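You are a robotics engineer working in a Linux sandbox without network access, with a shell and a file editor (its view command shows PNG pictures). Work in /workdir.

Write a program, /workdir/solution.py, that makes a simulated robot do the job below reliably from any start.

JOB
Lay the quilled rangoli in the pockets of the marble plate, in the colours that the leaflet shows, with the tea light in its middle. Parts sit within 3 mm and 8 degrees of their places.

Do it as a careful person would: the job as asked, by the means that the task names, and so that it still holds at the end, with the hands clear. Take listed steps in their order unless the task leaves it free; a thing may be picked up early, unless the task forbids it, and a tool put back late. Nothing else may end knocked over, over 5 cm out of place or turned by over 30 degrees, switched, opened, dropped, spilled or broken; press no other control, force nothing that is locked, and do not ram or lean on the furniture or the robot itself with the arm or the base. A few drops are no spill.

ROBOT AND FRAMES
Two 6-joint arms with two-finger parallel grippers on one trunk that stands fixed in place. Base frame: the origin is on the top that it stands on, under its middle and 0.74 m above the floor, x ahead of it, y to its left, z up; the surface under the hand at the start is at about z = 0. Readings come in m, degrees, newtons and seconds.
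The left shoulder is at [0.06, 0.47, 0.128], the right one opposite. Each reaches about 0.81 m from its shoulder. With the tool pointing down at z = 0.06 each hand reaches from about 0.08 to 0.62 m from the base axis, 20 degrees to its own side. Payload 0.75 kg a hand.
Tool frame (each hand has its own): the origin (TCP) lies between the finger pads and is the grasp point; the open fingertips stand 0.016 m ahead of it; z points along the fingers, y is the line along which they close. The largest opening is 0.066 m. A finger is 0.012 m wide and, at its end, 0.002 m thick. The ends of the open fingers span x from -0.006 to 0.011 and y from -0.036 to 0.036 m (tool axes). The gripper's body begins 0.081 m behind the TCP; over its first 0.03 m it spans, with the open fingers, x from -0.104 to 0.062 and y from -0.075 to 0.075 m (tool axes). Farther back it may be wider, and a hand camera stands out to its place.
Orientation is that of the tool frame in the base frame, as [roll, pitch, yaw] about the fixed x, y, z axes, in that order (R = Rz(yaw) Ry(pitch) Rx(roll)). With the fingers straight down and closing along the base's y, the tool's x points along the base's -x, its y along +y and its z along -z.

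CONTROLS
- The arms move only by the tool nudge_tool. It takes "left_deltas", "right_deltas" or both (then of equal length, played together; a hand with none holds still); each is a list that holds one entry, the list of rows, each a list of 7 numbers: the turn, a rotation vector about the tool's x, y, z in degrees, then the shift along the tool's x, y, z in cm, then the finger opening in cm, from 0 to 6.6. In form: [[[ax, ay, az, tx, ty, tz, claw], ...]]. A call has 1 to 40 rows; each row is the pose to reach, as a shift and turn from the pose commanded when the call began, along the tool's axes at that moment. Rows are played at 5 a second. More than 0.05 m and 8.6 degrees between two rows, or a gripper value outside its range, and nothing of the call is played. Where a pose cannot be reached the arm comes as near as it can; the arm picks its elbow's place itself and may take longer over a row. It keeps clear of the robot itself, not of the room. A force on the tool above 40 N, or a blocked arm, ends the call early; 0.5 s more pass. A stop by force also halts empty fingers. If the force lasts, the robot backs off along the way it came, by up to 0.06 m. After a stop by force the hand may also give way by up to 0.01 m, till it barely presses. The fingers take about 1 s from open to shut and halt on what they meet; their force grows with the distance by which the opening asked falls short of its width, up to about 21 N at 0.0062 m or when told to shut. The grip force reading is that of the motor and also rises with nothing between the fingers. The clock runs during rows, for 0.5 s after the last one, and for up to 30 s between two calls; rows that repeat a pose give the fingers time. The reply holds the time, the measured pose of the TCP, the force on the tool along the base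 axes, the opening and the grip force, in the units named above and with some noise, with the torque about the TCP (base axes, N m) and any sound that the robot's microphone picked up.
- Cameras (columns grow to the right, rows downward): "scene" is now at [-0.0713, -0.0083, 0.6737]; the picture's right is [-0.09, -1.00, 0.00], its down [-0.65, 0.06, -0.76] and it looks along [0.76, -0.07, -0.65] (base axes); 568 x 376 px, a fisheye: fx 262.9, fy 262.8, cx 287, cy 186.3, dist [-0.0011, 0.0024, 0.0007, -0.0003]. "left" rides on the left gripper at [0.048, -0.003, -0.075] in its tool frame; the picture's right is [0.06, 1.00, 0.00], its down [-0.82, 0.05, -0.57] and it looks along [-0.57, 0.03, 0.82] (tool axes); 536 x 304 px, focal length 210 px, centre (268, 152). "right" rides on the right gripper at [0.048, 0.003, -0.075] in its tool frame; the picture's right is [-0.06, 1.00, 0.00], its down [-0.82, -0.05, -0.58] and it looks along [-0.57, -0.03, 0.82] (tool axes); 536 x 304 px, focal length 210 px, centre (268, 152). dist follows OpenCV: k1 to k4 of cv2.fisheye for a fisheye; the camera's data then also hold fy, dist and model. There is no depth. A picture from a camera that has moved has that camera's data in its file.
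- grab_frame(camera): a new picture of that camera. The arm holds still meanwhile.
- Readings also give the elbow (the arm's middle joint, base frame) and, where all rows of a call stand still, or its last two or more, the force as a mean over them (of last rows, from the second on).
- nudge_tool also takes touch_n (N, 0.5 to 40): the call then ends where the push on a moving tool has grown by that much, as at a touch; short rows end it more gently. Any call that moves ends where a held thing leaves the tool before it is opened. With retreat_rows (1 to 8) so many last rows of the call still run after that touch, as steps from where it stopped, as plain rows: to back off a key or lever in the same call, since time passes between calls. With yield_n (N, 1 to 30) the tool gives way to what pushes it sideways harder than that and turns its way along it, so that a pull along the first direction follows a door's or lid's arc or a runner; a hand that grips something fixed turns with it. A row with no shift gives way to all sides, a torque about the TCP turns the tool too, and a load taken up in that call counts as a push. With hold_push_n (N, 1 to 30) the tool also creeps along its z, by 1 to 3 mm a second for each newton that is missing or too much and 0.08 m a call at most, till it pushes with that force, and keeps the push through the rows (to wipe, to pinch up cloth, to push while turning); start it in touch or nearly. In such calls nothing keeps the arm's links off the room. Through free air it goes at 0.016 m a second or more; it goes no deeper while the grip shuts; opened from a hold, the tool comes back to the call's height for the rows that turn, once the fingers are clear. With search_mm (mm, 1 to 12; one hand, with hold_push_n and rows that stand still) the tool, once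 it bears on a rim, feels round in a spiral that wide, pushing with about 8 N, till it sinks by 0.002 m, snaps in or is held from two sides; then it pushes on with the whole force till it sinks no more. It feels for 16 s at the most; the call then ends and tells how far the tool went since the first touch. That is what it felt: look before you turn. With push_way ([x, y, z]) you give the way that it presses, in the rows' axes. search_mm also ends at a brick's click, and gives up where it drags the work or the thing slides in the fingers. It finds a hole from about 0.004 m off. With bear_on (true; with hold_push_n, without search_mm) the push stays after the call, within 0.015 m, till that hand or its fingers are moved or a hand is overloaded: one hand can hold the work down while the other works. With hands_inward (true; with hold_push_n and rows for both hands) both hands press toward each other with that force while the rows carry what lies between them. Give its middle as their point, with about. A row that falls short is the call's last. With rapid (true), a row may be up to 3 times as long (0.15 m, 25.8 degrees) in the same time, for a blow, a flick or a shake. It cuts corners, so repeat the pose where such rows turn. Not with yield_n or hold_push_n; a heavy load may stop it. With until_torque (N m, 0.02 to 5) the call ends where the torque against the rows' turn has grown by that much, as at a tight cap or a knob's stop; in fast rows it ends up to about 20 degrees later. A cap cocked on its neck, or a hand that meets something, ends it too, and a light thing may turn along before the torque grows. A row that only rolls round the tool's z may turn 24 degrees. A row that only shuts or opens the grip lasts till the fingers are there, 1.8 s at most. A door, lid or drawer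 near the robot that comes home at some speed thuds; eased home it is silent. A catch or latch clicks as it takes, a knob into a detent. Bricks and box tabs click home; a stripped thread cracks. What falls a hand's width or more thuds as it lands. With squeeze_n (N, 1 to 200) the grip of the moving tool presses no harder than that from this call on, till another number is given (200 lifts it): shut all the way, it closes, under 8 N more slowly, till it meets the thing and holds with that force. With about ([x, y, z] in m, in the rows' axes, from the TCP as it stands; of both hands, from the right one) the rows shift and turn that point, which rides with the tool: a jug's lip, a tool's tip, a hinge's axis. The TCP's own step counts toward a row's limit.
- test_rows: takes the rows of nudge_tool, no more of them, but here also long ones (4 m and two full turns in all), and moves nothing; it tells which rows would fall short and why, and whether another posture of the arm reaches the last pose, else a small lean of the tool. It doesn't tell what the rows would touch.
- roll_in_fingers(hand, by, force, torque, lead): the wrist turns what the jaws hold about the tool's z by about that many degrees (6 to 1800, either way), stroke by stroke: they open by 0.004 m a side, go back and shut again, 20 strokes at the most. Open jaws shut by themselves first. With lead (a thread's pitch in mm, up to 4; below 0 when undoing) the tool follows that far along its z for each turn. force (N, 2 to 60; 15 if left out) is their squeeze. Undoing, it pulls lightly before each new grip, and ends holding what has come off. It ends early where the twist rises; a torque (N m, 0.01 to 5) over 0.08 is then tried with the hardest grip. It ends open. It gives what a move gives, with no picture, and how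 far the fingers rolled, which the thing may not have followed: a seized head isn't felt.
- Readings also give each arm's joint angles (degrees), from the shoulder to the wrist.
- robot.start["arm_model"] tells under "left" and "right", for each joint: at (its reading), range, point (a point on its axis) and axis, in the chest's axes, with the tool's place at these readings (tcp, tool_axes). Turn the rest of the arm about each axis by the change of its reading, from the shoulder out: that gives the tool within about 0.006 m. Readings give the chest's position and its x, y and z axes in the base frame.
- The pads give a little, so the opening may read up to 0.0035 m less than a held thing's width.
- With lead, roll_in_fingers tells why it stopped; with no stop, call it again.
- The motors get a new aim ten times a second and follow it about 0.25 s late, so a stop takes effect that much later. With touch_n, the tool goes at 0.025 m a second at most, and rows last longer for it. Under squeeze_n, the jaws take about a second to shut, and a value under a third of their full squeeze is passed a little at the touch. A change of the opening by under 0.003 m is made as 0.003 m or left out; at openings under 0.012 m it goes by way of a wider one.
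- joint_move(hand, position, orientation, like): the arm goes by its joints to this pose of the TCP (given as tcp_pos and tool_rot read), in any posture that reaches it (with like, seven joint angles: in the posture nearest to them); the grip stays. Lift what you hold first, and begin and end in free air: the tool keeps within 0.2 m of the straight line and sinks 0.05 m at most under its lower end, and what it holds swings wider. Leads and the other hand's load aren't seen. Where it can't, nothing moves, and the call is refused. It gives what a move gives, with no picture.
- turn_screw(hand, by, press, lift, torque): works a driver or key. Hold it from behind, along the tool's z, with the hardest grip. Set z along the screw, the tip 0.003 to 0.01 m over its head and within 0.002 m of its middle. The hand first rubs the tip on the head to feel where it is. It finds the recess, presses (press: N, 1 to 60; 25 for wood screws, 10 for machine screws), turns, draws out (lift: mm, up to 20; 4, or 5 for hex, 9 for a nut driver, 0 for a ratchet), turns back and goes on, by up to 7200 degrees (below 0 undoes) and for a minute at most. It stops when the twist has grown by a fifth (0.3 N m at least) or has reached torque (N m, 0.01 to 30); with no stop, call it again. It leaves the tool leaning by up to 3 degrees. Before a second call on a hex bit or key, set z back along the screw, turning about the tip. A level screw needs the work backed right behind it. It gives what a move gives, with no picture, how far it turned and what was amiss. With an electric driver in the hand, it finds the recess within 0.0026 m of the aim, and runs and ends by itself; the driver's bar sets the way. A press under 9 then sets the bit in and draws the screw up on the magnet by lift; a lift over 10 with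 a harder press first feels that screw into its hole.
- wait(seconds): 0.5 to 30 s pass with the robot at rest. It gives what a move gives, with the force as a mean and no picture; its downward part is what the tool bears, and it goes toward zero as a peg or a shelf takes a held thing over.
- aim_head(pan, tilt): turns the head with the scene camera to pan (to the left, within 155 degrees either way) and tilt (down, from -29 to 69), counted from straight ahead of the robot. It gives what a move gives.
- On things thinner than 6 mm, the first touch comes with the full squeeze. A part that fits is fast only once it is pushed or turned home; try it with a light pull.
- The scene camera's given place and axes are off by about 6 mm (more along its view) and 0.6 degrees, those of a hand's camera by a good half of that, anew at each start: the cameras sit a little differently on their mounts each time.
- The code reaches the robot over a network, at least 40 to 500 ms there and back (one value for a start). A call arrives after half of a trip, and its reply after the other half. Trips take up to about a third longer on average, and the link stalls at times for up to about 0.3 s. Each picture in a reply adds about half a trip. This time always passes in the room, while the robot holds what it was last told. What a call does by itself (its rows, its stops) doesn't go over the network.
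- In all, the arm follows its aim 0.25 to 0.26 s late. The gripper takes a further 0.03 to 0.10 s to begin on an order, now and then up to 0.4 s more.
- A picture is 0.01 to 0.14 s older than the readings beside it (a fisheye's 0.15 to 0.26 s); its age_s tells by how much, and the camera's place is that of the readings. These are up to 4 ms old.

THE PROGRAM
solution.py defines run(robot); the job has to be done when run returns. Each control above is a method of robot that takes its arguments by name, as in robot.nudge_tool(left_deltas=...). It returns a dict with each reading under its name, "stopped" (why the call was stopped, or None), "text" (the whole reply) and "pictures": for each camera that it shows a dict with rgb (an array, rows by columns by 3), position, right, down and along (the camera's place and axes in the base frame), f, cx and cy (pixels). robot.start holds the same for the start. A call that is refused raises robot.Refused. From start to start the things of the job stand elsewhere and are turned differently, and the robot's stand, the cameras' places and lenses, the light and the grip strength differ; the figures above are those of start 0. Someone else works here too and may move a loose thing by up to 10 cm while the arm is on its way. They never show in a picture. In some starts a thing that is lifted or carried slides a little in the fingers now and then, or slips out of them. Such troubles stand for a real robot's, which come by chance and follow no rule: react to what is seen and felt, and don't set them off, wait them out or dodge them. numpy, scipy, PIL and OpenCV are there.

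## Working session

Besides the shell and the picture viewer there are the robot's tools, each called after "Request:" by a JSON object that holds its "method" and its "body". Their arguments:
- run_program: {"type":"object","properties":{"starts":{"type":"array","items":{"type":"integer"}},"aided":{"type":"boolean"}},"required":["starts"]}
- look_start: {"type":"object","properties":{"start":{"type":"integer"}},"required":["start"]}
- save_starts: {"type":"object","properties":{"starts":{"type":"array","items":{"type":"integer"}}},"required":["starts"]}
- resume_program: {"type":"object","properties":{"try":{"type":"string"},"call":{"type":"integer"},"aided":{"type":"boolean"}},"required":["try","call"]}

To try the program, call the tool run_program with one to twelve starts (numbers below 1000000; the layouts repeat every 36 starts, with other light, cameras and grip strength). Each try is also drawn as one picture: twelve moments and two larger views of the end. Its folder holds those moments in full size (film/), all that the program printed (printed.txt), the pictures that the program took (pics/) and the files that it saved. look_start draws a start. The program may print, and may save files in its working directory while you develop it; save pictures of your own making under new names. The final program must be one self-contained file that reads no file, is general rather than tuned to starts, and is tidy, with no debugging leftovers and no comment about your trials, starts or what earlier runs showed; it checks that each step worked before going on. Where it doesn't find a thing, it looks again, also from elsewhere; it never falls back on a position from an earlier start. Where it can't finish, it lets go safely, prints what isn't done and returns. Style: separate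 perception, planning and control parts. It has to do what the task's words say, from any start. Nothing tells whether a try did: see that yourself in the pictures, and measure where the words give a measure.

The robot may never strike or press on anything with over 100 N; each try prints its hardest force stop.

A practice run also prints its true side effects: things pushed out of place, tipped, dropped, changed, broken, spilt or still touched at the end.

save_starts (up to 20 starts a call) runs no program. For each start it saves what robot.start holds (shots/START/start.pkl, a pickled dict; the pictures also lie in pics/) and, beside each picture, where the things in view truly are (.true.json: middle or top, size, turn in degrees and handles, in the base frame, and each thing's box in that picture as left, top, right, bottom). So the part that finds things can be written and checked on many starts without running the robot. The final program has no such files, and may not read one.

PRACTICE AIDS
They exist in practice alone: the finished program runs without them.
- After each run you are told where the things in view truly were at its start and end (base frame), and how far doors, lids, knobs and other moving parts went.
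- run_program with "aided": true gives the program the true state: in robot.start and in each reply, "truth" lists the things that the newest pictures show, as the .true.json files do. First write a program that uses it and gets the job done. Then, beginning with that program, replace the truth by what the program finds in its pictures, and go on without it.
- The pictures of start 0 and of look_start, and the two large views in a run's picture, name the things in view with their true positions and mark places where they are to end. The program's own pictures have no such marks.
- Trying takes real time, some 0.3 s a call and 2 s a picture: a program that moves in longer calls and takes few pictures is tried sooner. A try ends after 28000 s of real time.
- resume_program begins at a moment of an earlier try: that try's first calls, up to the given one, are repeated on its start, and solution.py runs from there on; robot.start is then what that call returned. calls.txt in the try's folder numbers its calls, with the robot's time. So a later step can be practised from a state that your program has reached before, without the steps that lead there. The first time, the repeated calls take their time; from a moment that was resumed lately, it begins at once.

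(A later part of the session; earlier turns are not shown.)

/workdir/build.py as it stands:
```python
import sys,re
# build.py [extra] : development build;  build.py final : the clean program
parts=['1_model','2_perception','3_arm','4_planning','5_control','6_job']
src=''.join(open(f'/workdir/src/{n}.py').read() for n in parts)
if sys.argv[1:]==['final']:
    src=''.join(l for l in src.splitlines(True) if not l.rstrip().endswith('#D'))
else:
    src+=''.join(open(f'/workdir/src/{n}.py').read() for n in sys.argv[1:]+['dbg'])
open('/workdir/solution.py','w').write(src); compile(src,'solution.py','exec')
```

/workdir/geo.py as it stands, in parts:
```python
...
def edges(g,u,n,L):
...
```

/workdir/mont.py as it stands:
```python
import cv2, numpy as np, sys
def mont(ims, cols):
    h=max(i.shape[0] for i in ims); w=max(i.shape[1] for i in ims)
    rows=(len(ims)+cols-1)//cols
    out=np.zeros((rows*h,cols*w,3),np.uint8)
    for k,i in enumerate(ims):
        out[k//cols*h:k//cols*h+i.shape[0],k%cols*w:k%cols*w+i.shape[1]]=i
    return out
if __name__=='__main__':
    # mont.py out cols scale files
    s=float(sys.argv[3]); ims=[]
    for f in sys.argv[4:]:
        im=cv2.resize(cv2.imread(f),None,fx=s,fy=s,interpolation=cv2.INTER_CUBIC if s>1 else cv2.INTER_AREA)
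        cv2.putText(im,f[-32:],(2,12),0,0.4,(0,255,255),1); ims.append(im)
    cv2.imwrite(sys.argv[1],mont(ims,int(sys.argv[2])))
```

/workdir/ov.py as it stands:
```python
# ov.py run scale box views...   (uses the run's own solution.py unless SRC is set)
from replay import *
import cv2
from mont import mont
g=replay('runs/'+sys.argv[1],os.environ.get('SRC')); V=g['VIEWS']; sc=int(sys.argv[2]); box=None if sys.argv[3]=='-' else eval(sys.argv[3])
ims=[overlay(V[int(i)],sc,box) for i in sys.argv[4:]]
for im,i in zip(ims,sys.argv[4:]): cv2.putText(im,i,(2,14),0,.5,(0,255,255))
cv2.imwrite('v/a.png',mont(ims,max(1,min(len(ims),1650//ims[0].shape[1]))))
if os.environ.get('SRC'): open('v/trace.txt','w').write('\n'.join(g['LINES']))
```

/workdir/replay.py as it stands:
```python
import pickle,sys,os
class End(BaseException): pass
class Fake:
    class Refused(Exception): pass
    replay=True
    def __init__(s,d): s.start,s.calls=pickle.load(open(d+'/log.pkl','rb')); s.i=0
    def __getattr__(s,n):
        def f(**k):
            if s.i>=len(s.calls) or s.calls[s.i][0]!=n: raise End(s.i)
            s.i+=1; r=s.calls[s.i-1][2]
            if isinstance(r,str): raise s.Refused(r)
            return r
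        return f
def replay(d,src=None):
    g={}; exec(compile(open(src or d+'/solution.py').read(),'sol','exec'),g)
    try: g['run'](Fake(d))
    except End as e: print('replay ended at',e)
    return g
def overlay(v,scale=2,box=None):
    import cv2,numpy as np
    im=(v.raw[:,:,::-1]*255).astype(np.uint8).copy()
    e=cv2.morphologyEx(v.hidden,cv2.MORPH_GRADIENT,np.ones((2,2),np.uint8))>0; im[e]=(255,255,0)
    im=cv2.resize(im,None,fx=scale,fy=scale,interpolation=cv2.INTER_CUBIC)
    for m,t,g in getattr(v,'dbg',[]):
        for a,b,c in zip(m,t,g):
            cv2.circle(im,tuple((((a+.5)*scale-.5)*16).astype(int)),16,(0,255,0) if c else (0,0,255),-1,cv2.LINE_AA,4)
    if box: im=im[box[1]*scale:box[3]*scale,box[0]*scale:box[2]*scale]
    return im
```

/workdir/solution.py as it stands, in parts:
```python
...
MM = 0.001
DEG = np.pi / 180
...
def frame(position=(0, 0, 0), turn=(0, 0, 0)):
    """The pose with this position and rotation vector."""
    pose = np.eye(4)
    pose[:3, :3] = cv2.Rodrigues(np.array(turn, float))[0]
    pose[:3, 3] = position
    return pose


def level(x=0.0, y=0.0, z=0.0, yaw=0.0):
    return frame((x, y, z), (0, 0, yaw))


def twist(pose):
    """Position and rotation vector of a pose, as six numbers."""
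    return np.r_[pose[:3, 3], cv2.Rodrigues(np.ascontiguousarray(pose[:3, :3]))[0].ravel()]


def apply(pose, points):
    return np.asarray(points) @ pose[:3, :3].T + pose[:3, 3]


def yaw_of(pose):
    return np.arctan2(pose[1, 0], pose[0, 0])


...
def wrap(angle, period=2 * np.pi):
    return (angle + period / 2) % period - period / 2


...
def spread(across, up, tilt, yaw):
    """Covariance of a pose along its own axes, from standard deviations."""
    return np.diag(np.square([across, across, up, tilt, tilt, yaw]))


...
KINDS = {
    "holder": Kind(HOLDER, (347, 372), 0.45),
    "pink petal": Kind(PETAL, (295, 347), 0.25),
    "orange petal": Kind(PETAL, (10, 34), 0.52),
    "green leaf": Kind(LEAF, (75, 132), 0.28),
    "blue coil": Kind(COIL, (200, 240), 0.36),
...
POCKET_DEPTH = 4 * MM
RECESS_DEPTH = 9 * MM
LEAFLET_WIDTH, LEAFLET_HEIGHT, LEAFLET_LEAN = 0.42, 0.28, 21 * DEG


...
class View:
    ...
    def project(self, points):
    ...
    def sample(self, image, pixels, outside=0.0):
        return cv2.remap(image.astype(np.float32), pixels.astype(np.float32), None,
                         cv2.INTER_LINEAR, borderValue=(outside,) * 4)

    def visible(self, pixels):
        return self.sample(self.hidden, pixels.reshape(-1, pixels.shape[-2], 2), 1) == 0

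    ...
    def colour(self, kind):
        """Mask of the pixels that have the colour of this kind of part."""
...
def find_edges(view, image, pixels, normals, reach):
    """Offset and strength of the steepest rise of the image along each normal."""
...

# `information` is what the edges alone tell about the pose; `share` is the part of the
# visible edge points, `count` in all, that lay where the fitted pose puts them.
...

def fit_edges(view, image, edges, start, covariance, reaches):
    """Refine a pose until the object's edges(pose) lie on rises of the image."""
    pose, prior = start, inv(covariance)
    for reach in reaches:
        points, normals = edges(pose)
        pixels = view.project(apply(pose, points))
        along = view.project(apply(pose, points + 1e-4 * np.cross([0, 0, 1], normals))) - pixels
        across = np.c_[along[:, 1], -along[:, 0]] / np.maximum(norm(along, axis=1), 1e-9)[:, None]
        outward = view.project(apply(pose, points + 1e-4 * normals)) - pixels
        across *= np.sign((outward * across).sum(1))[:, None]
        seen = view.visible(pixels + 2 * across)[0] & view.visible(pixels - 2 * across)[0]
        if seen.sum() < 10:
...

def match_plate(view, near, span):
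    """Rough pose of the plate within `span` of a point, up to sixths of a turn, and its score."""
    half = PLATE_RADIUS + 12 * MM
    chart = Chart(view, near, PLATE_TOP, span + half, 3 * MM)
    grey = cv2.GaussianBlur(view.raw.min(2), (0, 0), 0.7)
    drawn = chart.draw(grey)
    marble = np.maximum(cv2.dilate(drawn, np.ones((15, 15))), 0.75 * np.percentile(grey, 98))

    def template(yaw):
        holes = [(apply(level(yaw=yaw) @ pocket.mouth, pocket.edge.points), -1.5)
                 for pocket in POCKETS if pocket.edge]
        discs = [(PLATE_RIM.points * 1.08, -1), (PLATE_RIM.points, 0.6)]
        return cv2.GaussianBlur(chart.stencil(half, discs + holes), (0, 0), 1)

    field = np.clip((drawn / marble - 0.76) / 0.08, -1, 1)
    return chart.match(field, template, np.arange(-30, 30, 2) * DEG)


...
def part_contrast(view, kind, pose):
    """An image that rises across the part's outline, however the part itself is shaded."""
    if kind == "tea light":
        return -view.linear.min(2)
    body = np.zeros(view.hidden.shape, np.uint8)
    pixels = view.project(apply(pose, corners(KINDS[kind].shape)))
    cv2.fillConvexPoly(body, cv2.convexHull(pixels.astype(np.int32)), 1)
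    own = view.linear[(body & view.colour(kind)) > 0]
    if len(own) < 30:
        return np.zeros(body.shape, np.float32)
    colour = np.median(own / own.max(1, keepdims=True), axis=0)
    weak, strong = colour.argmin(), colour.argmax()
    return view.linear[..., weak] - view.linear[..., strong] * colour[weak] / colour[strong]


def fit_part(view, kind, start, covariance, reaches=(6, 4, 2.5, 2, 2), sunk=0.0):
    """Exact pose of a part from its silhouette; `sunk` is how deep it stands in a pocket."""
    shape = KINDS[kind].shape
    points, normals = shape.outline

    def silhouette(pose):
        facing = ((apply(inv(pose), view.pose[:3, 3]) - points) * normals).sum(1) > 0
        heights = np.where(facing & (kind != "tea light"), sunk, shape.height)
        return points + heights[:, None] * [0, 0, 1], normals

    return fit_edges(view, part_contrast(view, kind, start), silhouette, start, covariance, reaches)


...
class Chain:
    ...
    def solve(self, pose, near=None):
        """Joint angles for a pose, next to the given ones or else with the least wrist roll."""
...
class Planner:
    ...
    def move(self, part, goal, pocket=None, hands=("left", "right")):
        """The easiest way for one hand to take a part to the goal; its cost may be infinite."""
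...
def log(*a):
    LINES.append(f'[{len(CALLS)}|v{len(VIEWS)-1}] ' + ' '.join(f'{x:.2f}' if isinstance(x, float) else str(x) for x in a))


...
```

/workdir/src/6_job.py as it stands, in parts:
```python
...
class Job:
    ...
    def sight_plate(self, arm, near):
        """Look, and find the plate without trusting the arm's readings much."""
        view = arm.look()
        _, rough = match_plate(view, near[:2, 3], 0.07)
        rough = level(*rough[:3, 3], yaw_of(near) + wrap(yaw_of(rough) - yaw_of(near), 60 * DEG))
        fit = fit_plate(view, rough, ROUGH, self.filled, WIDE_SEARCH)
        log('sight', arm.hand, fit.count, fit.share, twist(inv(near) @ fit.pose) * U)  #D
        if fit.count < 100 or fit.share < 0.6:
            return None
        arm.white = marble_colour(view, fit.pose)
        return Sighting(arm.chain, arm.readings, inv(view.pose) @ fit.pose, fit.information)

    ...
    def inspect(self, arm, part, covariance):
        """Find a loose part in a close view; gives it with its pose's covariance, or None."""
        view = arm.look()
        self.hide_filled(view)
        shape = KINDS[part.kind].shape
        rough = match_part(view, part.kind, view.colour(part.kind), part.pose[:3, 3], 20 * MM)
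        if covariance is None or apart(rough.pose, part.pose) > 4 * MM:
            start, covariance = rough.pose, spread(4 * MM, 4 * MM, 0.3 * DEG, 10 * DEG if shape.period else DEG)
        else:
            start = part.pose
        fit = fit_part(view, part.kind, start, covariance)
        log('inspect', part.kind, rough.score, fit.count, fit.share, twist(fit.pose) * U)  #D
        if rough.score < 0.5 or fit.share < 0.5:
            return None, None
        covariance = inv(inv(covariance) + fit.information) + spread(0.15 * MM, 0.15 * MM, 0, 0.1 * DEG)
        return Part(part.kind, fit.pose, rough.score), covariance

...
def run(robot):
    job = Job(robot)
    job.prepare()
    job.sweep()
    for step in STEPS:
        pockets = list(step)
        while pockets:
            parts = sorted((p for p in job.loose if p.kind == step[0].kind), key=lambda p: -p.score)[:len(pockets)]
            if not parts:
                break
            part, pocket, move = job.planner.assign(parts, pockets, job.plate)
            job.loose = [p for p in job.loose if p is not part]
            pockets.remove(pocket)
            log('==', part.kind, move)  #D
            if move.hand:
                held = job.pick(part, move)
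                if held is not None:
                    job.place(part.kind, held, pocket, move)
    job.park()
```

View /workdir/v/a.png

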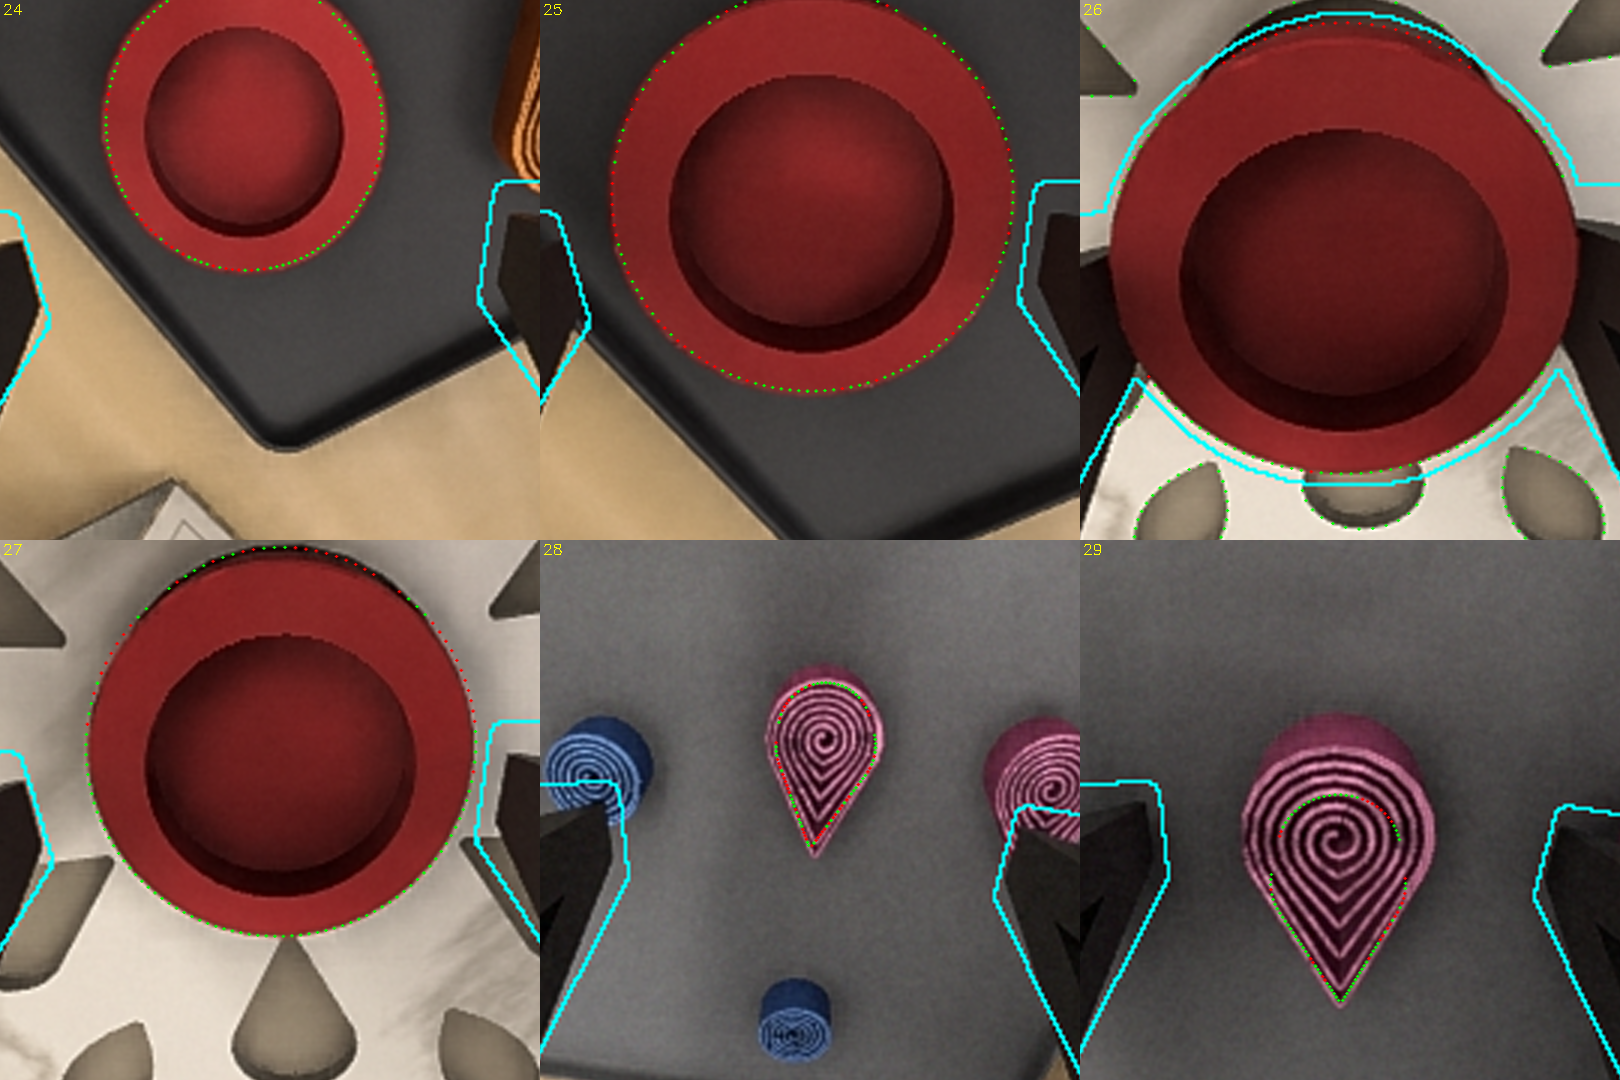

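```bash
cd /workdir; cat > ed.py <<'E'
def sub(f,a,b):
    f='/workdir/src/'+f+'.py'; s=open(f).read(); assert s.count(a)==1,(f,s.count(a),a); open(f,'w').write(s.replace(a,b,1))
def between(f,a,b,new):
    f='/workdir/src/'+f+'.py'; s=open(f).read(); i=s.index(a); j=s.index(b,i+1) if b else len(s); open(f,'w').write(s[:i]+new+s[j:])
E
python3 - <<'E'
from ed import *
p='2_perception'
between(p,'# `information` is what','def match_plate','''# `information` is what the edges alone tell about the pose; `share` is the part of the visible
# edge points, `count` in all, that lay where the fit puts them; `swell` is how many pixels
# farther out than the outline they lay on the whole, as blur makes them do.
Fit = namedtuple("Fit", "pose information count share swell")
EDGE_NOISE = 0.5           # pixels, with an allowance for errors that neighbours share


def fit_edges(view, image, edges, start, covariance, reaches, blur):
    """Refine a pose until the object's edges(pose) lie on rises of the image."""
    pose, swell, prior = start, 0.0, np.eye(7) / blur ** 2
    prior[:6, :6] = inv(covariance)
    for reach in reaches:
        points, normals = edges(pose)
        pixels = view.project(apply(pose, points))
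        along = view.project(apply(pose, points + 1e-4 * np.cross([0, 0, 1], normals))) - pixels
        across = np.c_[along[:, 1], -along[:, 0]] / np.maximum(norm(along, axis=1), 1e-9)[:, None]
        outward = view.project(apply(pose, points + 1e-4 * normals)) - pixels
        across *= np.sign((outward * across).sum(1))[:, None]
        pixels += swell * across
        seen = view.visible(pixels + 2 * across)[0] & view.visible(pixels - 2 * across)[0]
        if seen.sum() < 10:
            return Fit(start, np.zeros((6, 6)), 0, 0.0, 0.0)
        points, pixels, across = points[seen], pixels[seen], across[seen]
        offsets, strength = find_edges(view, image, pixels, across, reach)
        targets = pixels + offsets[:, None] * across
        strong = strength > max(0.15 * np.percentile(strength, 70), 1e-3)
        for _ in range(3):
            local = apply(inv(view.pose) @ pose, points)
            misses = ((targets - view.project(apply(pose, points))) * across).sum(1) - swell
            gradient = np.c_[across, -(across * local[:, :2]).sum(1) / local[:, 2]]
            gradient = gradient * view.focal[0] / local[:, 2:] @ (inv(view.pose) @ pose)[:3, :3]
            rows = np.c_[gradient, np.cross(points, gradient), np.ones(len(points))]
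            weights = strong / (1 + (4 * misses / reach) ** 2) / EDGE_NOISE ** 2
            normal = rows.T @ (rows * weights[:, None]) + prior
            pull = rows.T @ (weights * misses) - prior @ np.r_[twist(inv(start) @ pose), swell]
            step = np.linalg.solve(normal, pull)
            pose, swell = pose @ frame(step[:3], step[3:6]), swell + step[6]
    good = strong & (abs(misses) < 0.9)
    view.dbg = getattr(view, 'dbg', []) + [(view.project(apply(pose, points)), targets, good)]  #D
    information = (normal - prior)[:6, :6] - np.outer(normal[6, :6], normal[6, :6]) / normal[6, 6]
    return Fit(pose, information, int(good.sum()), good.mean(), swell)


''')
sub(p,"start, covariance, reaches)\n\n\ndef marble","start, covariance, reaches, 0.2)\n\n\ndef marble")
between(p,'    own = view.linear[(body','def fit_part','''    own = view.hsv[(body & view.colour(kind)) > 0]
    if len(own) < 30:
        return np.zeros(body.shape, np.float32)
    hue, saturation, _ = cv2.split(view.hsv)
    own_hue = KINDS[kind].hue[0] + np.median((own[:, 0] - KINDS[kind].hue[0]) % 360)
    likeness = saturation * np.clip(1.2 - abs(wrap(hue - own_hue, 360)) / 30, 0, 1)
    likeness = cv2.morphologyEx(likeness.astype(np.float32), cv2.MORPH_CLOSE, np.ones((3, 3)))
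    return -cv2.GaussianBlur(np.minimum(likeness, np.percentile(own[:, 1], 25)), (0, 0), 0.7)


''')
sub(p,"    return fit_edges(view, part_contrast(view, kind, start), silhouette, start, covariance, reaches)",
'''    image = part_contrast(view, kind, start)
    return fit_edges(view, image, silhouette, start, covariance, reaches, 1.2)


def ground_under(view, part):
    """Height of what a loose part stands on: the wood and the mat are coloured, the trays grey."""
    points, normals = KINDS[part.kind].shape.outline
    pixels = view.project(apply(part.pose, np.vstack([points + gap * MM * normals for gap in (3, 6)])))
    hue, saturation, _ = view.sample(view.hsv, pixels[None])[0].T
    around = view.visible(pixels)[0] & (view.sample(view.colour(part.kind), pixels[None])[0] == 0)
    table = (saturation > 0.2) & (hue > 15) & (hue < 185)
    return 0.0 if 2 * (table & around).sum() > around.sum() else TRAY_FLOOR''')
sub('1_model','RECESS_DEPTH = 9 * MM\n','RECESS_DEPTH = 9 * MM\nTRAY_FLOOR = 4 * MM\n')
j='6_job'
sub(j,'''            start, covariance = rough.pose, spread(4 * MM, 4 * MM, 0.3 * DEG, 10 * DEG if shape.period else DEG)
''','''            start = level(*rough.pose[:2, 3], ground_under(view, rough), yaw_of(rough.pose))
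            covariance = spread(4 * MM, 0.8 * MM, 0.2 * DEG, 10 * DEG if shape.period else DEG)
''')
s=open('src/6_job.py').read().replace("fit.count, fit.share, twist","fit.count, fit.share, fit.swell, twist").replace("log('==', part.kind, move)","log('==', part.kind, move.hand, move.cost, move.lean / DEG)"); open('src/6_job.py','w').write(s)
E
python3 build.py; SRC=solution.py python3 ov.py 010_start2 3 180,20,360,200 24 25 26 27 28 29 2>&1 | tail -1; grep -E 'inspect|held|check' v/trace.txt
```

```text
IndexError: list index out of rangegrep: v/trace.txt: No such file or directory
```

```bash
cd /workdir && ls && wc -l src/*.py && cat src/1_model.py && cat build.py && cat ed.py
```

```text
build.py
cal1.pkl
ed.py
geo.py
kin.py
mont.py
ov.py
pics
pv.py
replay.py
runs
shots
solution.py
src
start0
t1.py
t10.py
t11.py
t12.py
t13.py
t14.py
t15.py
t2.py
t3.py
t4.py
t5.py
t6.py
t7.py
t8.py
t9.py
up.py
v
  156 src/1_model.py
  319 src/2_perception.py
  115 src/3_arm.py
  196 src/4_planning.py
  127 src/5_control.py
  238 src/6_job.py
   44 src/dbg.py
   18 src/exp1.py
 1213 total
"""Lay the quilled rangoli in the marble plate and set the tea light in its middle.

Sections: geometry, the things, perception, the arm's model, planning, control, the job.
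Lengths are in metres and angles in radians; a pose is a 4 x 4 matrix in the base frame.
"""
from collections import namedtuple
from itertools import permutations

import cv2
import numpy as np
from numpy.linalg import inv, norm

MM = 0.001
DEG = np.pi / 180


# ------------------------------------------------------------------------------ geometry

def frame(position=(0, 0, 0), turn=(0, 0, 0)):
    """The pose with this position and rotation vector."""
    pose = np.eye(4)
    pose[:3, :3] = cv2.Rodrigues(np.array(turn, float))[0]
    pose[:3, 3] = position
    return pose


def level(x=0.0, y=0.0, z=0.0, yaw=0.0):
    return frame((x, y, z), (0, 0, yaw))


def twist(pose):
    """Position and rotation vector of a pose, as six numbers."""
    return np.r_[pose[:3, 3], cv2.Rodrigues(np.ascontiguousarray(pose[:3, :3]))[0].ravel()]


def apply(pose, points):
    return np.asarray(points) @ pose[:3, :3].T + pose[:3, 3]


def yaw_of(pose):
    return np.arctan2(pose[1, 0], pose[0, 0])


def tilt_of(pose):
    return np.arccos(np.clip(pose[2, 2], -1, 1))


def wrap(angle, period=2 * np.pi):
    return (angle + period / 2) % period - period / 2


def apart(pose, other):
    """Distance between two poses as seen from above."""
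    return norm(pose[:2, 3] - other[:2, 3])


def spread(across, up, tilt, yaw):
    """Covariance of a pose along its own axes, from standard deviations."""
    return np.diag(np.square([across, across, up, tilt, tilt, yaw]))


Outline = namedtuple("Outline", "points normals")


def outline(points, normals):
    return Outline(*(np.c_[a, np.zeros(len(a))] for a in (points, normals)))


def circle(radius, count):
    angles = (np.arange(count) + 0.5) * 2 * np.pi / count
    normals = np.c_[np.cos(angles), np.sin(angles)]
    return outline(radius * normals, normals)


def teardrop(radius, tip, count):
    """A round end about the origin, with straight sides that meet at x = -tip."""
    end, side = np.pi - np.arccos(radius / tip), count // 4
    angles = np.linspace(-end, end, count - 2 * side)
    normals = np.c_[np.cos(angles), np.sin(angles)]
    line = np.linspace(radius * normals[-1], [-tip, 0], side + 2)[1:-1]
    return outline(np.vstack([radius * normals, line, line[::-1] * [1, -1]]),
                   np.vstack([normals, [normals[-1]] * side, [normals[0]] * side]))


def lens(half_length, half_width, count):
    radius = (half_length ** 2 + half_width ** 2) / (2 * half_width)
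    end = np.arcsin(half_length / radius)
    angles = np.linspace(-end, end, count // 2 + 2)[1:-1]
    normals = np.c_[-np.sin(angles), np.cos(angles)]
    points = radius * normals - [0, radius - half_width]
    return outline(np.vstack([points, -points]), np.vstack([normals, -normals]))


# ---------------------------------------------------------------------------- the things

# A part's frame lies in its underside, where it is gripped, with x along its length.
# `period` is the turn after which it looks the same (0: round), `grip` the pads' height on it.
Shape = namedtuple("Shape", "outline width height period grip")
PETAL = Shape(teardrop(13.5 * MM, 30.5 * MM, 96), 27 * MM, 15 * MM, 2 * np.pi, 10.5 * MM)
LEAF = Shape(lens(23 * MM, 9.4 * MM, 88), 18.8 * MM, 15 * MM, np.pi, 10.5 * MM)
COIL = Shape(circle(11.5 * MM, 64), 23 * MM, 15 * MM, 0, 10.5 * MM)
HOLDER = Shape(circle(28 * MM, 120), 56 * MM, 18 * MM, 0, 11.5 * MM)
LIGHT = Shape(circle(19 * MM, 90), 38 * MM, 18 * MM, 0, 15.5 * MM)
FLAME = np.vstack([circle(4 * MM, 12).points + [0, 0, 22 * MM], [0, 0, 18 * MM], [0, 0, 36 * MM]])

# `hue` is a range in degrees, `saturation` the least that the colour has.
Kind = namedtuple("Kind", "shape hue saturation")
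KINDS = {
    "holder": Kind(HOLDER, (347, 372), 0.45),
    "pink petal": Kind(PETAL, (295, 347), 0.25),
    "orange petal": Kind(PETAL, (10, 34), 0.52),
    "green leaf": Kind(LEAF, (75, 132), 0.28),
    "blue coil": Kind(COIL, (200, 240), 0.36),
    "yellow coil": Kind(COIL, (42, 68), 0.5),
    "tea light": Kind(LIGHT, None, None),
}

PLATE_RADIUS = 125 * MM
PLATE_TOP = 14 * MM
POCKET_DEPTH = 4 * MM
RECESS_DEPTH = 9 * MM
TRAY_FLOOR = 4 * MM
LEAFLET_WIDTH, LEAFLET_HEIGHT, LEAFLET_LEAN = 0.42, 0.28, 21 * DEG


class Pocket:
    """A place of the design. The plate's frame lies in its top, x through a pink petal."""

    def __init__(self, kind, edge, radius=0.0, angle=0.0, depth=POCKET_DEPTH, top=0.0):
        self.kind, self.edge, self.depth = kind, edge, depth
        self.mouth = level(z=top, yaw=angle * DEG) @ level(radius)
        self.seat = self.mouth @ level(z=-depth)


def leaflet_steps():
    """The pockets to fill, step by step in the leaflet's order."""
    petal = teardrop(14.1 * MM, 32.9 * MM, 36), 67 * MM
    leaf = lens(23.85 * MM, 10 * MM, 32), 90 * MM
    coil = circle(12.1 * MM, 24), 101 * MM
    return [
        [Pocket("holder", circle(28.6 * MM, 48))],
        [Pocket("pink petal", *petal, angle) for angle in (0, 120, 240)],
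        [Pocket("orange petal", *petal, angle) for angle in (60, 180, 300)],
        [Pocket("green leaf", *leaf, angle) for angle in range(30, 360, 60)],
        [Pocket("blue coil", *coil, angle) for angle in (0, 120, 240)],
        [Pocket("yellow coil", *coil, angle) for angle in (60, 180, 300)],
        [Pocket("tea light", None, depth=RECESS_DEPTH, top=HOLDER.height - POCKET_DEPTH)],
    ]


STEPS = leaflet_steps()
POCKETS = [pocket for step in STEPS for pocket in step]
PLATE_RIM = circle(PLATE_RADIUS, 180)

# A loose part as seen: its pose and how well its outline matched (1 at best).
Part = namedtuple("Part", "kind pose score")
import sys,re
# build.py [extra] : development build;  build.py final : the clean program
parts=['1_model','2_perception','3_arm','4_planning','5_control','6_job']
src=''.join(open(f'/workdir/src/{n}.py').read() for n in parts)
if sys.argv[1:]==['final']:
    src=''.join(l for l in src.splitlines(True) if not l.rstrip().endswith('#D'))
else:
    src+=''.join(open(f'/workdir/src/{n}.py').read() for n in sys.argv[1:]+['dbg'])
open('/workdir/solution.py','w').write(src); compile(src,'solution.py','exec')
def sub(f,a,b):
    f='/workdir/src/'+f+'.py'; s=open(f).read(); assert s.count(a)==1,(f,s.count(a),a); open(f,'w').write(s.replace(a,b,1))
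def between(f,a,b,new):
    f='/workdir/src/'+f+'.py'; s=open(f).read(); i=s.index(a); j=s.index(b,i+1) if b else len(s); open(f,'w').write(s[:i]+new+s[j:])
```

```bash
cd /workdir && cat src/2_perception.py
```

```text
# ---------------------------------------------------------------------------- perception

def camera_pose(picture):
    """The camera's pose as the picture reports it."""
    u, _, v = np.linalg.svd(np.array([picture[k] for k in ("right", "down", "along")]).T)
    pose = frame(picture["position"])
    pose[:3, :3] = u @ v
    return pose


class View:
    """A picture, the pose that it was taken from, and the parts of it that are hidden."""

    def __init__(self, picture, pose, white=(1, 1, 1)):
        self.pose = pose
        self.focal = np.array([picture["f"], picture.get("fy", picture["f"])])
        self.centre = np.array([picture["cx"], picture["cy"]]) - 0.5
        self.dist = picture.get("dist")
        self.raw = np.asarray(picture["rgb"], np.float32) / 255
        self.hidden = np.zeros(self.raw.shape[:2], np.uint8)
        self.balance(white)

    def balance(self, white):
        rgb = self.raw / np.array(white, np.float32)
        self.linear = rgb ** 2.2
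        self.hsv = cv2.cvtColor(cv2.GaussianBlur(rgb, (0, 0), 0.8), cv2.COLOR_RGB2HSV)

    def project(self, points):
        local = apply(inv(self.pose), points)
        if self.dist is None:
            flat = local[..., :2] / np.maximum(local[..., 2:], 0.005)
        else:
            off_axis = np.maximum(norm(local[..., :2], axis=-1, keepdims=True), 1e-9)
            angle = np.arctan2(off_axis, local[..., 2:])
            bent = angle * np.polyval([*self.dist[::-1], 1], angle ** 2)
            flat = local[..., :2] / off_axis * bent
        return flat * self.focal + self.centre

    def sample(self, image, pixels, outside=0.0):
        return cv2.remap(image.astype(np.float32), pixels.astype(np.float32), None,
                         cv2.INTER_LINEAR, borderValue=(outside,) * 4)

    def visible(self, pixels):
        return self.sample(self.hidden, pixels.reshape(-1, pixels.shape[-2], 2), 1) == 0

    def hide(self, points, margin):
        """Mark what lies behind a convex body as hidden, with a margin in pixels."""
        hull = cv2.convexHull(self.project(points).round().astype(np.int32))
        cv2.fillConvexPoly(self.hidden, hull, 1)
        cv2.polylines(self.hidden, [hull], True, 1, 2 * margin)

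    def hide_part(self, kind, pose):
        self.hide(apply(pose, corners(KINDS[kind].shape)), 3)

    def hide_fingers(self, tool, opening):
        finger = np.array([[11, 0, 16], [-4, 0, 16], [-4, 0, -62], [19.5, 95, -34], [5, 95, -66]])
        for side in (1, -1):
            self.hide(apply(tool, (finger * MM + [0, opening / 2, 0]) * [1, side, 1]), 3)

    def colour(self, kind):
        """Mask of the pixels that have the colour of this kind of part."""
        hue, saturation, value = cv2.split(self.hsv)
        if kind == "tea light":
            around = cv2.dilate(value * (saturation < 0.25), np.ones((31, 31)))
            bright = value > np.maximum(0.72 * around, 0.6 * np.percentile(value, 95))
            mask = bright & (saturation < 0.22)
        else:
            low, high = KINDS[kind].hue
            mask = ((hue - low) % 360 < high - low) & (saturation > KINDS[kind].saturation)
            mask &= value > 0.1
        return cv2.morphologyEx(mask.astype(np.uint8), cv2.MORPH_CLOSE, np.ones((3, 3)))


class Chart:
    """A square patch of a level plane, on which a view is redrawn as seen from above."""

    def __init__(self, view, middle, z, half, step):
        self.view, self.step = view, step
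        ticks = np.arange(-round(half / step), round(half / step) + 1) * step
        x, y = np.meshgrid(middle[0] + ticks, middle[1] + ticks)
        self.points = np.dstack([x, y, np.full(x.shape, z)])
        self.pixels = view.project(self.points)
        self.seen = view.visible(self.pixels)

    def draw(self, image):
        return self.view.sample(image, self.pixels)

    def stencil(self, half, polygons):
        """A template of convex polygons, each given as (points, value)."""
        size = round(half / self.step)
        image = np.zeros((2 * size + 1,) * 2, np.float32)
        for points, value in polygons:
            hull = cv2.convexHull(((points[:, :2] / self.step + size) * 16).astype(np.int32))
            cv2.fillConvexPoly(image, hull, value, shift=4)
        return image

    def match(self, field, template, yaws):
        """Score and pose at which template(yaw) fits a field of +1 and -1 best."""
        field = (field * self.seen).astype(np.float32)
        found = []
        for yaw in yaws:
            image = template(yaw)
            scores = cv2.matchTemplate(field, image / abs(image).sum(), cv2.TM_CCORR)
            _, score, _, (column, row) = cv2.minMaxLoc(scores)
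            middle = len(image) // 2
            found.append((score, level(*self.points[row + middle, column + middle], yaw)))
        return max(found, key=lambda entry: entry[0])


def corners(shape):
    return np.vstack([shape.outline.points, shape.outline.points + [0, 0, shape.height]])


def find_edges(view, image, pixels, normals, reach):
    """Offset and strength of the steepest rise of the image along each normal."""
    steps = np.arange(-reach - 1.5, reach + 1.6, 0.5)
    profile = view.sample(image, pixels[:, None] + steps[:, None] * normals[:, None], np.nan)
    slope = np.nan_to_num(profile[:, 2:] - profile[:, :-2])
    peak, rows = np.argmax(slope[:, 1:-1], 1) + 1, np.arange(len(pixels))
    before, at, after = (slope[rows, peak + k] for k in (-1, 0, 1))
    fraction = 0.5 * (before - after) / np.minimum(before - 2 * at + after, -1e-9)
    return steps[peak + 1] + 0.5 * np.clip(fraction, -1, 1), at


# `information` is what the edges alone tell about the pose; `share` is the part of the visible
# edge points, `count` in all, that lay where the fit puts them; `swell` is how many pixels
# farther out than the outline they lay on the whole, as blur makes them do.
Fit = namedtuple("Fit", "pose information count share swell")
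EDGE_NOISE = 0.5           # pixels, with an allowance for errors that neighbours share


def fit_edges(view, image, edges, start, covariance, reaches, blur):
    """Refine a pose until the object's edges(pose) lie on rises of the image."""
    pose, swell, prior = start, 0.0, np.eye(7) / blur ** 2
    prior[:6, :6] = inv(covariance)
    for reach in reaches:
        points, normals = edges(pose)
        pixels = view.project(apply(pose, points))
        along = view.project(apply(pose, points + 1e-4 * np.cross([0, 0, 1], normals))) - pixels
        across = np.c_[along[:, 1], -along[:, 0]] / np.maximum(norm(along, axis=1), 1e-9)[:, None]
        outward = view.project(apply(pose, points + 1e-4 * normals)) - pixels
        across *= np.sign((outward * across).sum(1))[:, None]
        pixels += swell * across
        seen = view.visible(pixels + 2 * across)[0] & view.visible(pixels - 2 * across)[0]
        if seen.sum() < 10:
            return Fit(start, np.zeros((6, 6)), 0, 0.0, 0.0)
        points, pixels, across = points[seen], pixels[seen], across[seen]
        offsets, strength = find_edges(view, image, pixels, across, reach)
        targets = pixels + offsets[:, None] * across
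        strong = strength > max(0.15 * np.percentile(strength, 70), 1e-3)
        for _ in range(3):
            local = apply(inv(view.pose) @ pose, points)
            misses = ((targets - view.project(apply(pose, points))) * across).sum(1) - swell
            gradient = np.c_[across, -(across * local[:, :2]).sum(1) / local[:, 2]]
            gradient = gradient * view.focal[0] / local[:, 2:] @ (inv(view.pose) @ pose)[:3, :3]
            rows = np.c_[gradient, np.cross(points, gradient), np.ones(len(points))]
            weights = strong / (1 + (4 * misses / reach) ** 2) / EDGE_NOISE ** 2
            normal = rows.T @ (rows * weights[:, None]) + prior
            pull = rows.T @ (weights * misses) - prior @ np.r_[twist(inv(start) @ pose), swell]
            step = np.linalg.solve(normal, pull)
            pose, swell = pose @ frame(step[:3], step[3:6]), swell + step[6]
    good = strong & (abs(misses) < 0.9)
    view.dbg = getattr(view, 'dbg', []) + [(view.project(apply(pose, points)), targets, good)]  #D
    information = (normal - prior)[:6, :6] - np.outer(normal[6, :6], normal[6, :6]) / normal[6, 6]
    return Fit(pose, information, int(good.sum()), good.mean(), swell)


def match_plate(view, near, span):
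    """Rough pose of the plate within `span` of a point, up to sixths of a turn, and its score."""
    half = PLATE_RADIUS + 12 * MM
    chart = Chart(view, near, PLATE_TOP, span + half, 3 * MM)
    grey = cv2.GaussianBlur(view.raw.min(2), (0, 0), 0.7)
    drawn = chart.draw(grey)
    marble = np.maximum(cv2.dilate(drawn, np.ones((15, 15))), 0.75 * np.percentile(grey, 98))

    def template(yaw):
        holes = [(apply(level(yaw=yaw) @ pocket.mouth, pocket.edge.points), -1.5)
                 for pocket in POCKETS if pocket.edge]
        discs = [(PLATE_RIM.points * 1.08, -1), (PLATE_RIM.points, 0.6)]
        return cv2.GaussianBlur(chart.stencil(half, discs + holes), (0, 0), 1)

    field = np.clip((drawn / marble - 0.76) / 0.08, -1, 1)
    return chart.match(field, template, np.arange(-30, 30, 2) * DEG)


def fit_plate(view, start, covariance, filled, reaches):
    """Exact pose of the plate from its rim and its empty pockets."""
    empty = [pocket for pocket in POCKETS if pocket.edge and pocket not in filled]
    points = np.vstack([PLATE_RIM.points] + [apply(p.mouth, p.edge.points) for p in empty])
    normals = np.vstack([-PLATE_RIM.normals] + [p.edge.normals @ p.mouth[:3, :3].T for p in empty])
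    return fit_edges(view, view.linear.min(2), lambda pose: (points, normals),
                     start, covariance, reaches, 0.2)


def marble_colour(view, plate):
    """The colour in which a camera shows the plate's white, scaled to a green of 1."""
    chart = Chart(view, plate[:2, 3], PLATE_TOP, 0.085, 4 * MM)
    colours = chart.draw(view.raw)[chart.seen]
    white = np.median(colours[colours.min(1) >= np.median(colours.min(1))], axis=0)
    return white / white[1]


def match_part(view, kind, mask, near, span):
    """The best match of a part's silhouette with a colour mask, within `span` of a point."""
    shape = KINDS[kind].shape
    eye = view.pose[:3, 3] - near
    half = norm(shape.outline.points, axis=1).max() + shape.height * norm(eye[:2]) / eye[2] + 0.01
    chart = Chart(view, near, near[2], span + half, 1.25 * MM)

    def shadow(points):
        return eye + (points - eye) * eye[2] / (eye[2] - points[:, 2:])

    def template(yaw):
        inside = chart.stencil(half, [(shadow(apply(level(yaw=yaw), corners(shape))), 1)])
        ring = cv2.dilate(inside, cv2.getStructuringElement(cv2.MORPH_ELLIPSE, (7, 7))) - inside
        if shape is LIGHT:
            top = shape.outline.points + [0, 0, shape.height]
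            inside = chart.stencil(half, [(shadow(top), 1), (shadow(FLAME), 0)])
        return inside / inside.sum() - 0.6 * ring / ring.sum()

    yaws = np.arange(0, max(shape.period, DEG), 9 * DEG)
    score, pose = chart.match(2 * chart.draw(mask) - 1, template, yaws)
    if shape is LIGHT and not flame_seen(view, pose):
        score = 0.0
    return Part(kind, pose, score)


def flame_seen(view, pose):
    pixel = view.project(apply(pose, [[[0, 0, 22 * MM]]]))
    hue, saturation, _ = view.sample(view.hsv, pixel)[0, 0]
    return 15 < hue < 55 and saturation > 0.25


def find_parts(view, kind, z=2 * MM):
    """Everything on the table that looks like a part of this kind."""
    shape, mask = KINDS[kind].shape, view.colour(kind)
    chart = Chart(view, view.pose[:2, 3], z + shape.height / 2, 1.5 * view.pose[2, 3], 2 * MM)
    blobs = (chart.draw(mask) > 0.5) & chart.seen
    _, _, stats, middles = cv2.connectedComponentsWithStats(blobs.astype(np.uint8))
    footprint = cv2.contourArea(shape.outline.points[:, :2].astype(np.float32)) / chart.step ** 2
    parts = []
    for (_, _, width, height, area), middle in zip(stats[1:], middles[1:]):
        if 0.4 * footprint < area < 6 * footprint:
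            near = np.r_[chart.points[round(middle[1]), round(middle[0]), :2], z]
            parts.append(match_part(view, kind, mask, near, max(width, height) * chart.step / 2))
    return [part for part in parts if part.score > 0.35]


def part_contrast(view, kind, pose):
    """An image that rises across the part's outline, however the part itself is shaded."""
    if kind == "tea light":
        return -view.linear.min(2)
    body = np.zeros(view.hidden.shape, np.uint8)
    pixels = view.project(apply(pose, corners(KINDS[kind].shape)))
    cv2.fillConvexPoly(body, cv2.convexHull(pixels.astype(np.int32)), 1)
    own = view.hsv[(body & view.colour(kind)) > 0]
    if len(own) < 30:
        return np.zeros(body.shape, np.float32)
    hue, saturation, _ = cv2.split(view.hsv)
    own_hue = KINDS[kind].hue[0] + np.median((own[:, 0] - KINDS[kind].hue[0]) % 360)
    likeness = saturation * np.clip(1.2 - abs(wrap(hue - own_hue, 360)) / 30, 0, 1)
    likeness = cv2.morphologyEx(likeness.astype(np.float32), cv2.MORPH_CLOSE, np.ones((3, 3)))
    return -cv2.GaussianBlur(np.minimum(likeness, np.percentile(own[:, 1], 25)), (0, 0), 0.7)


def fit_part(view, kind, start, covariance, reaches=(6, 4, 2.5, 2, 2), sunk=0.0):
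    """Exact pose of a part from its silhouette; `sunk` is how deep it stands in a pocket."""
    shape = KINDS[kind].shape
    points, normals = shape.outline

    def silhouette(pose):
        facing = ((apply(inv(pose), view.pose[:3, 3]) - points) * normals).sum(1) > 0
        heights = np.where(facing & (kind != "tea light"), sunk, shape.height)
        return points + heights[:, None] * [0, 0, 1], normals

    image = part_contrast(view, kind, start)
    return fit_edges(view, image, silhouette, start, covariance, reaches, 1.2)


def ground_under(view, part):
    """Height of what a loose part stands on: the wood and the mat are coloured, the trays grey."""
    points, normals = KINDS[part.kind].shape.outline
    pixels = view.project(apply(part.pose, np.vstack([points + gap * MM * normals for gap in (3, 6)])))
    hue, saturation, _ = view.sample(view.hsv, pixels[None])[0].T
    around = view.visible(pixels)[0] & (view.sample(view.colour(part.kind), pixels[None])[0] == 0)
    table = (saturation > 0.2) & (hue > 15) & (hue < 185)
    return 0.0 if 2 * (table & around).sum() > around.sum() else TRAY_FLOOR


def find_leaflet(view, plate):
    """Pose of the middle of the leaflet's foot, x pointing away, and its half width."""
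    chart = Chart(view, plate[:2, 3] + [0.2, 0], 0, 0.36, 2.5 * MM)
    _, saturation, value = cv2.split(chart.draw(view.hsv))
    off_plate = norm(chart.points[..., :2] - plate[:2, 3], axis=2) > PLATE_RADIUS + 14 * MM
    paper = (saturation < 0.14) & (value > 0.6 * np.percentile(value[~off_plate], 80))
    foot = off_plate & (chart.points[..., 0] > plate[0, 3])
    foot &= np.roll(saturation > 0.2, 3, 1) & ~np.roll(paper, 1, 1)
    for ahead in range(5):
        foot &= np.roll(paper, -ahead, 1)
    points, best = chart.points[foot], []
    for yaw in np.arange(-25, 25.1, 0.5) * DEG:
        depths = points @ [np.cos(yaw), np.sin(yaw), 0]
        for depth in depths[::4]:
            line = points[abs(depths - depth) < 3 * MM]
            if len(line) > len(best):
                best, pose = line, level(yaw=yaw)
    if len(best) < 40:
        return None
    local = apply(inv(pose), best)
    low, high = np.percentile(local[:, 1], (1, 99))
    middle = level(np.median(local[:, 0]) - chart.step, (low + high) / 2)
    return pose @ middle, max((high - low) / 2, LEAFLET_WIDTH - (high - low) / 2)


def leaflet_corners(foot, half_width):
    top = LEAFLET_HEIGHT * np.tan(LEAFLET_LEAN), LEAFLET_HEIGHT
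    return apply(foot, [(x, y, z) for x, z in ((0, 0), top) for y in (-half_width, half_width)])
```

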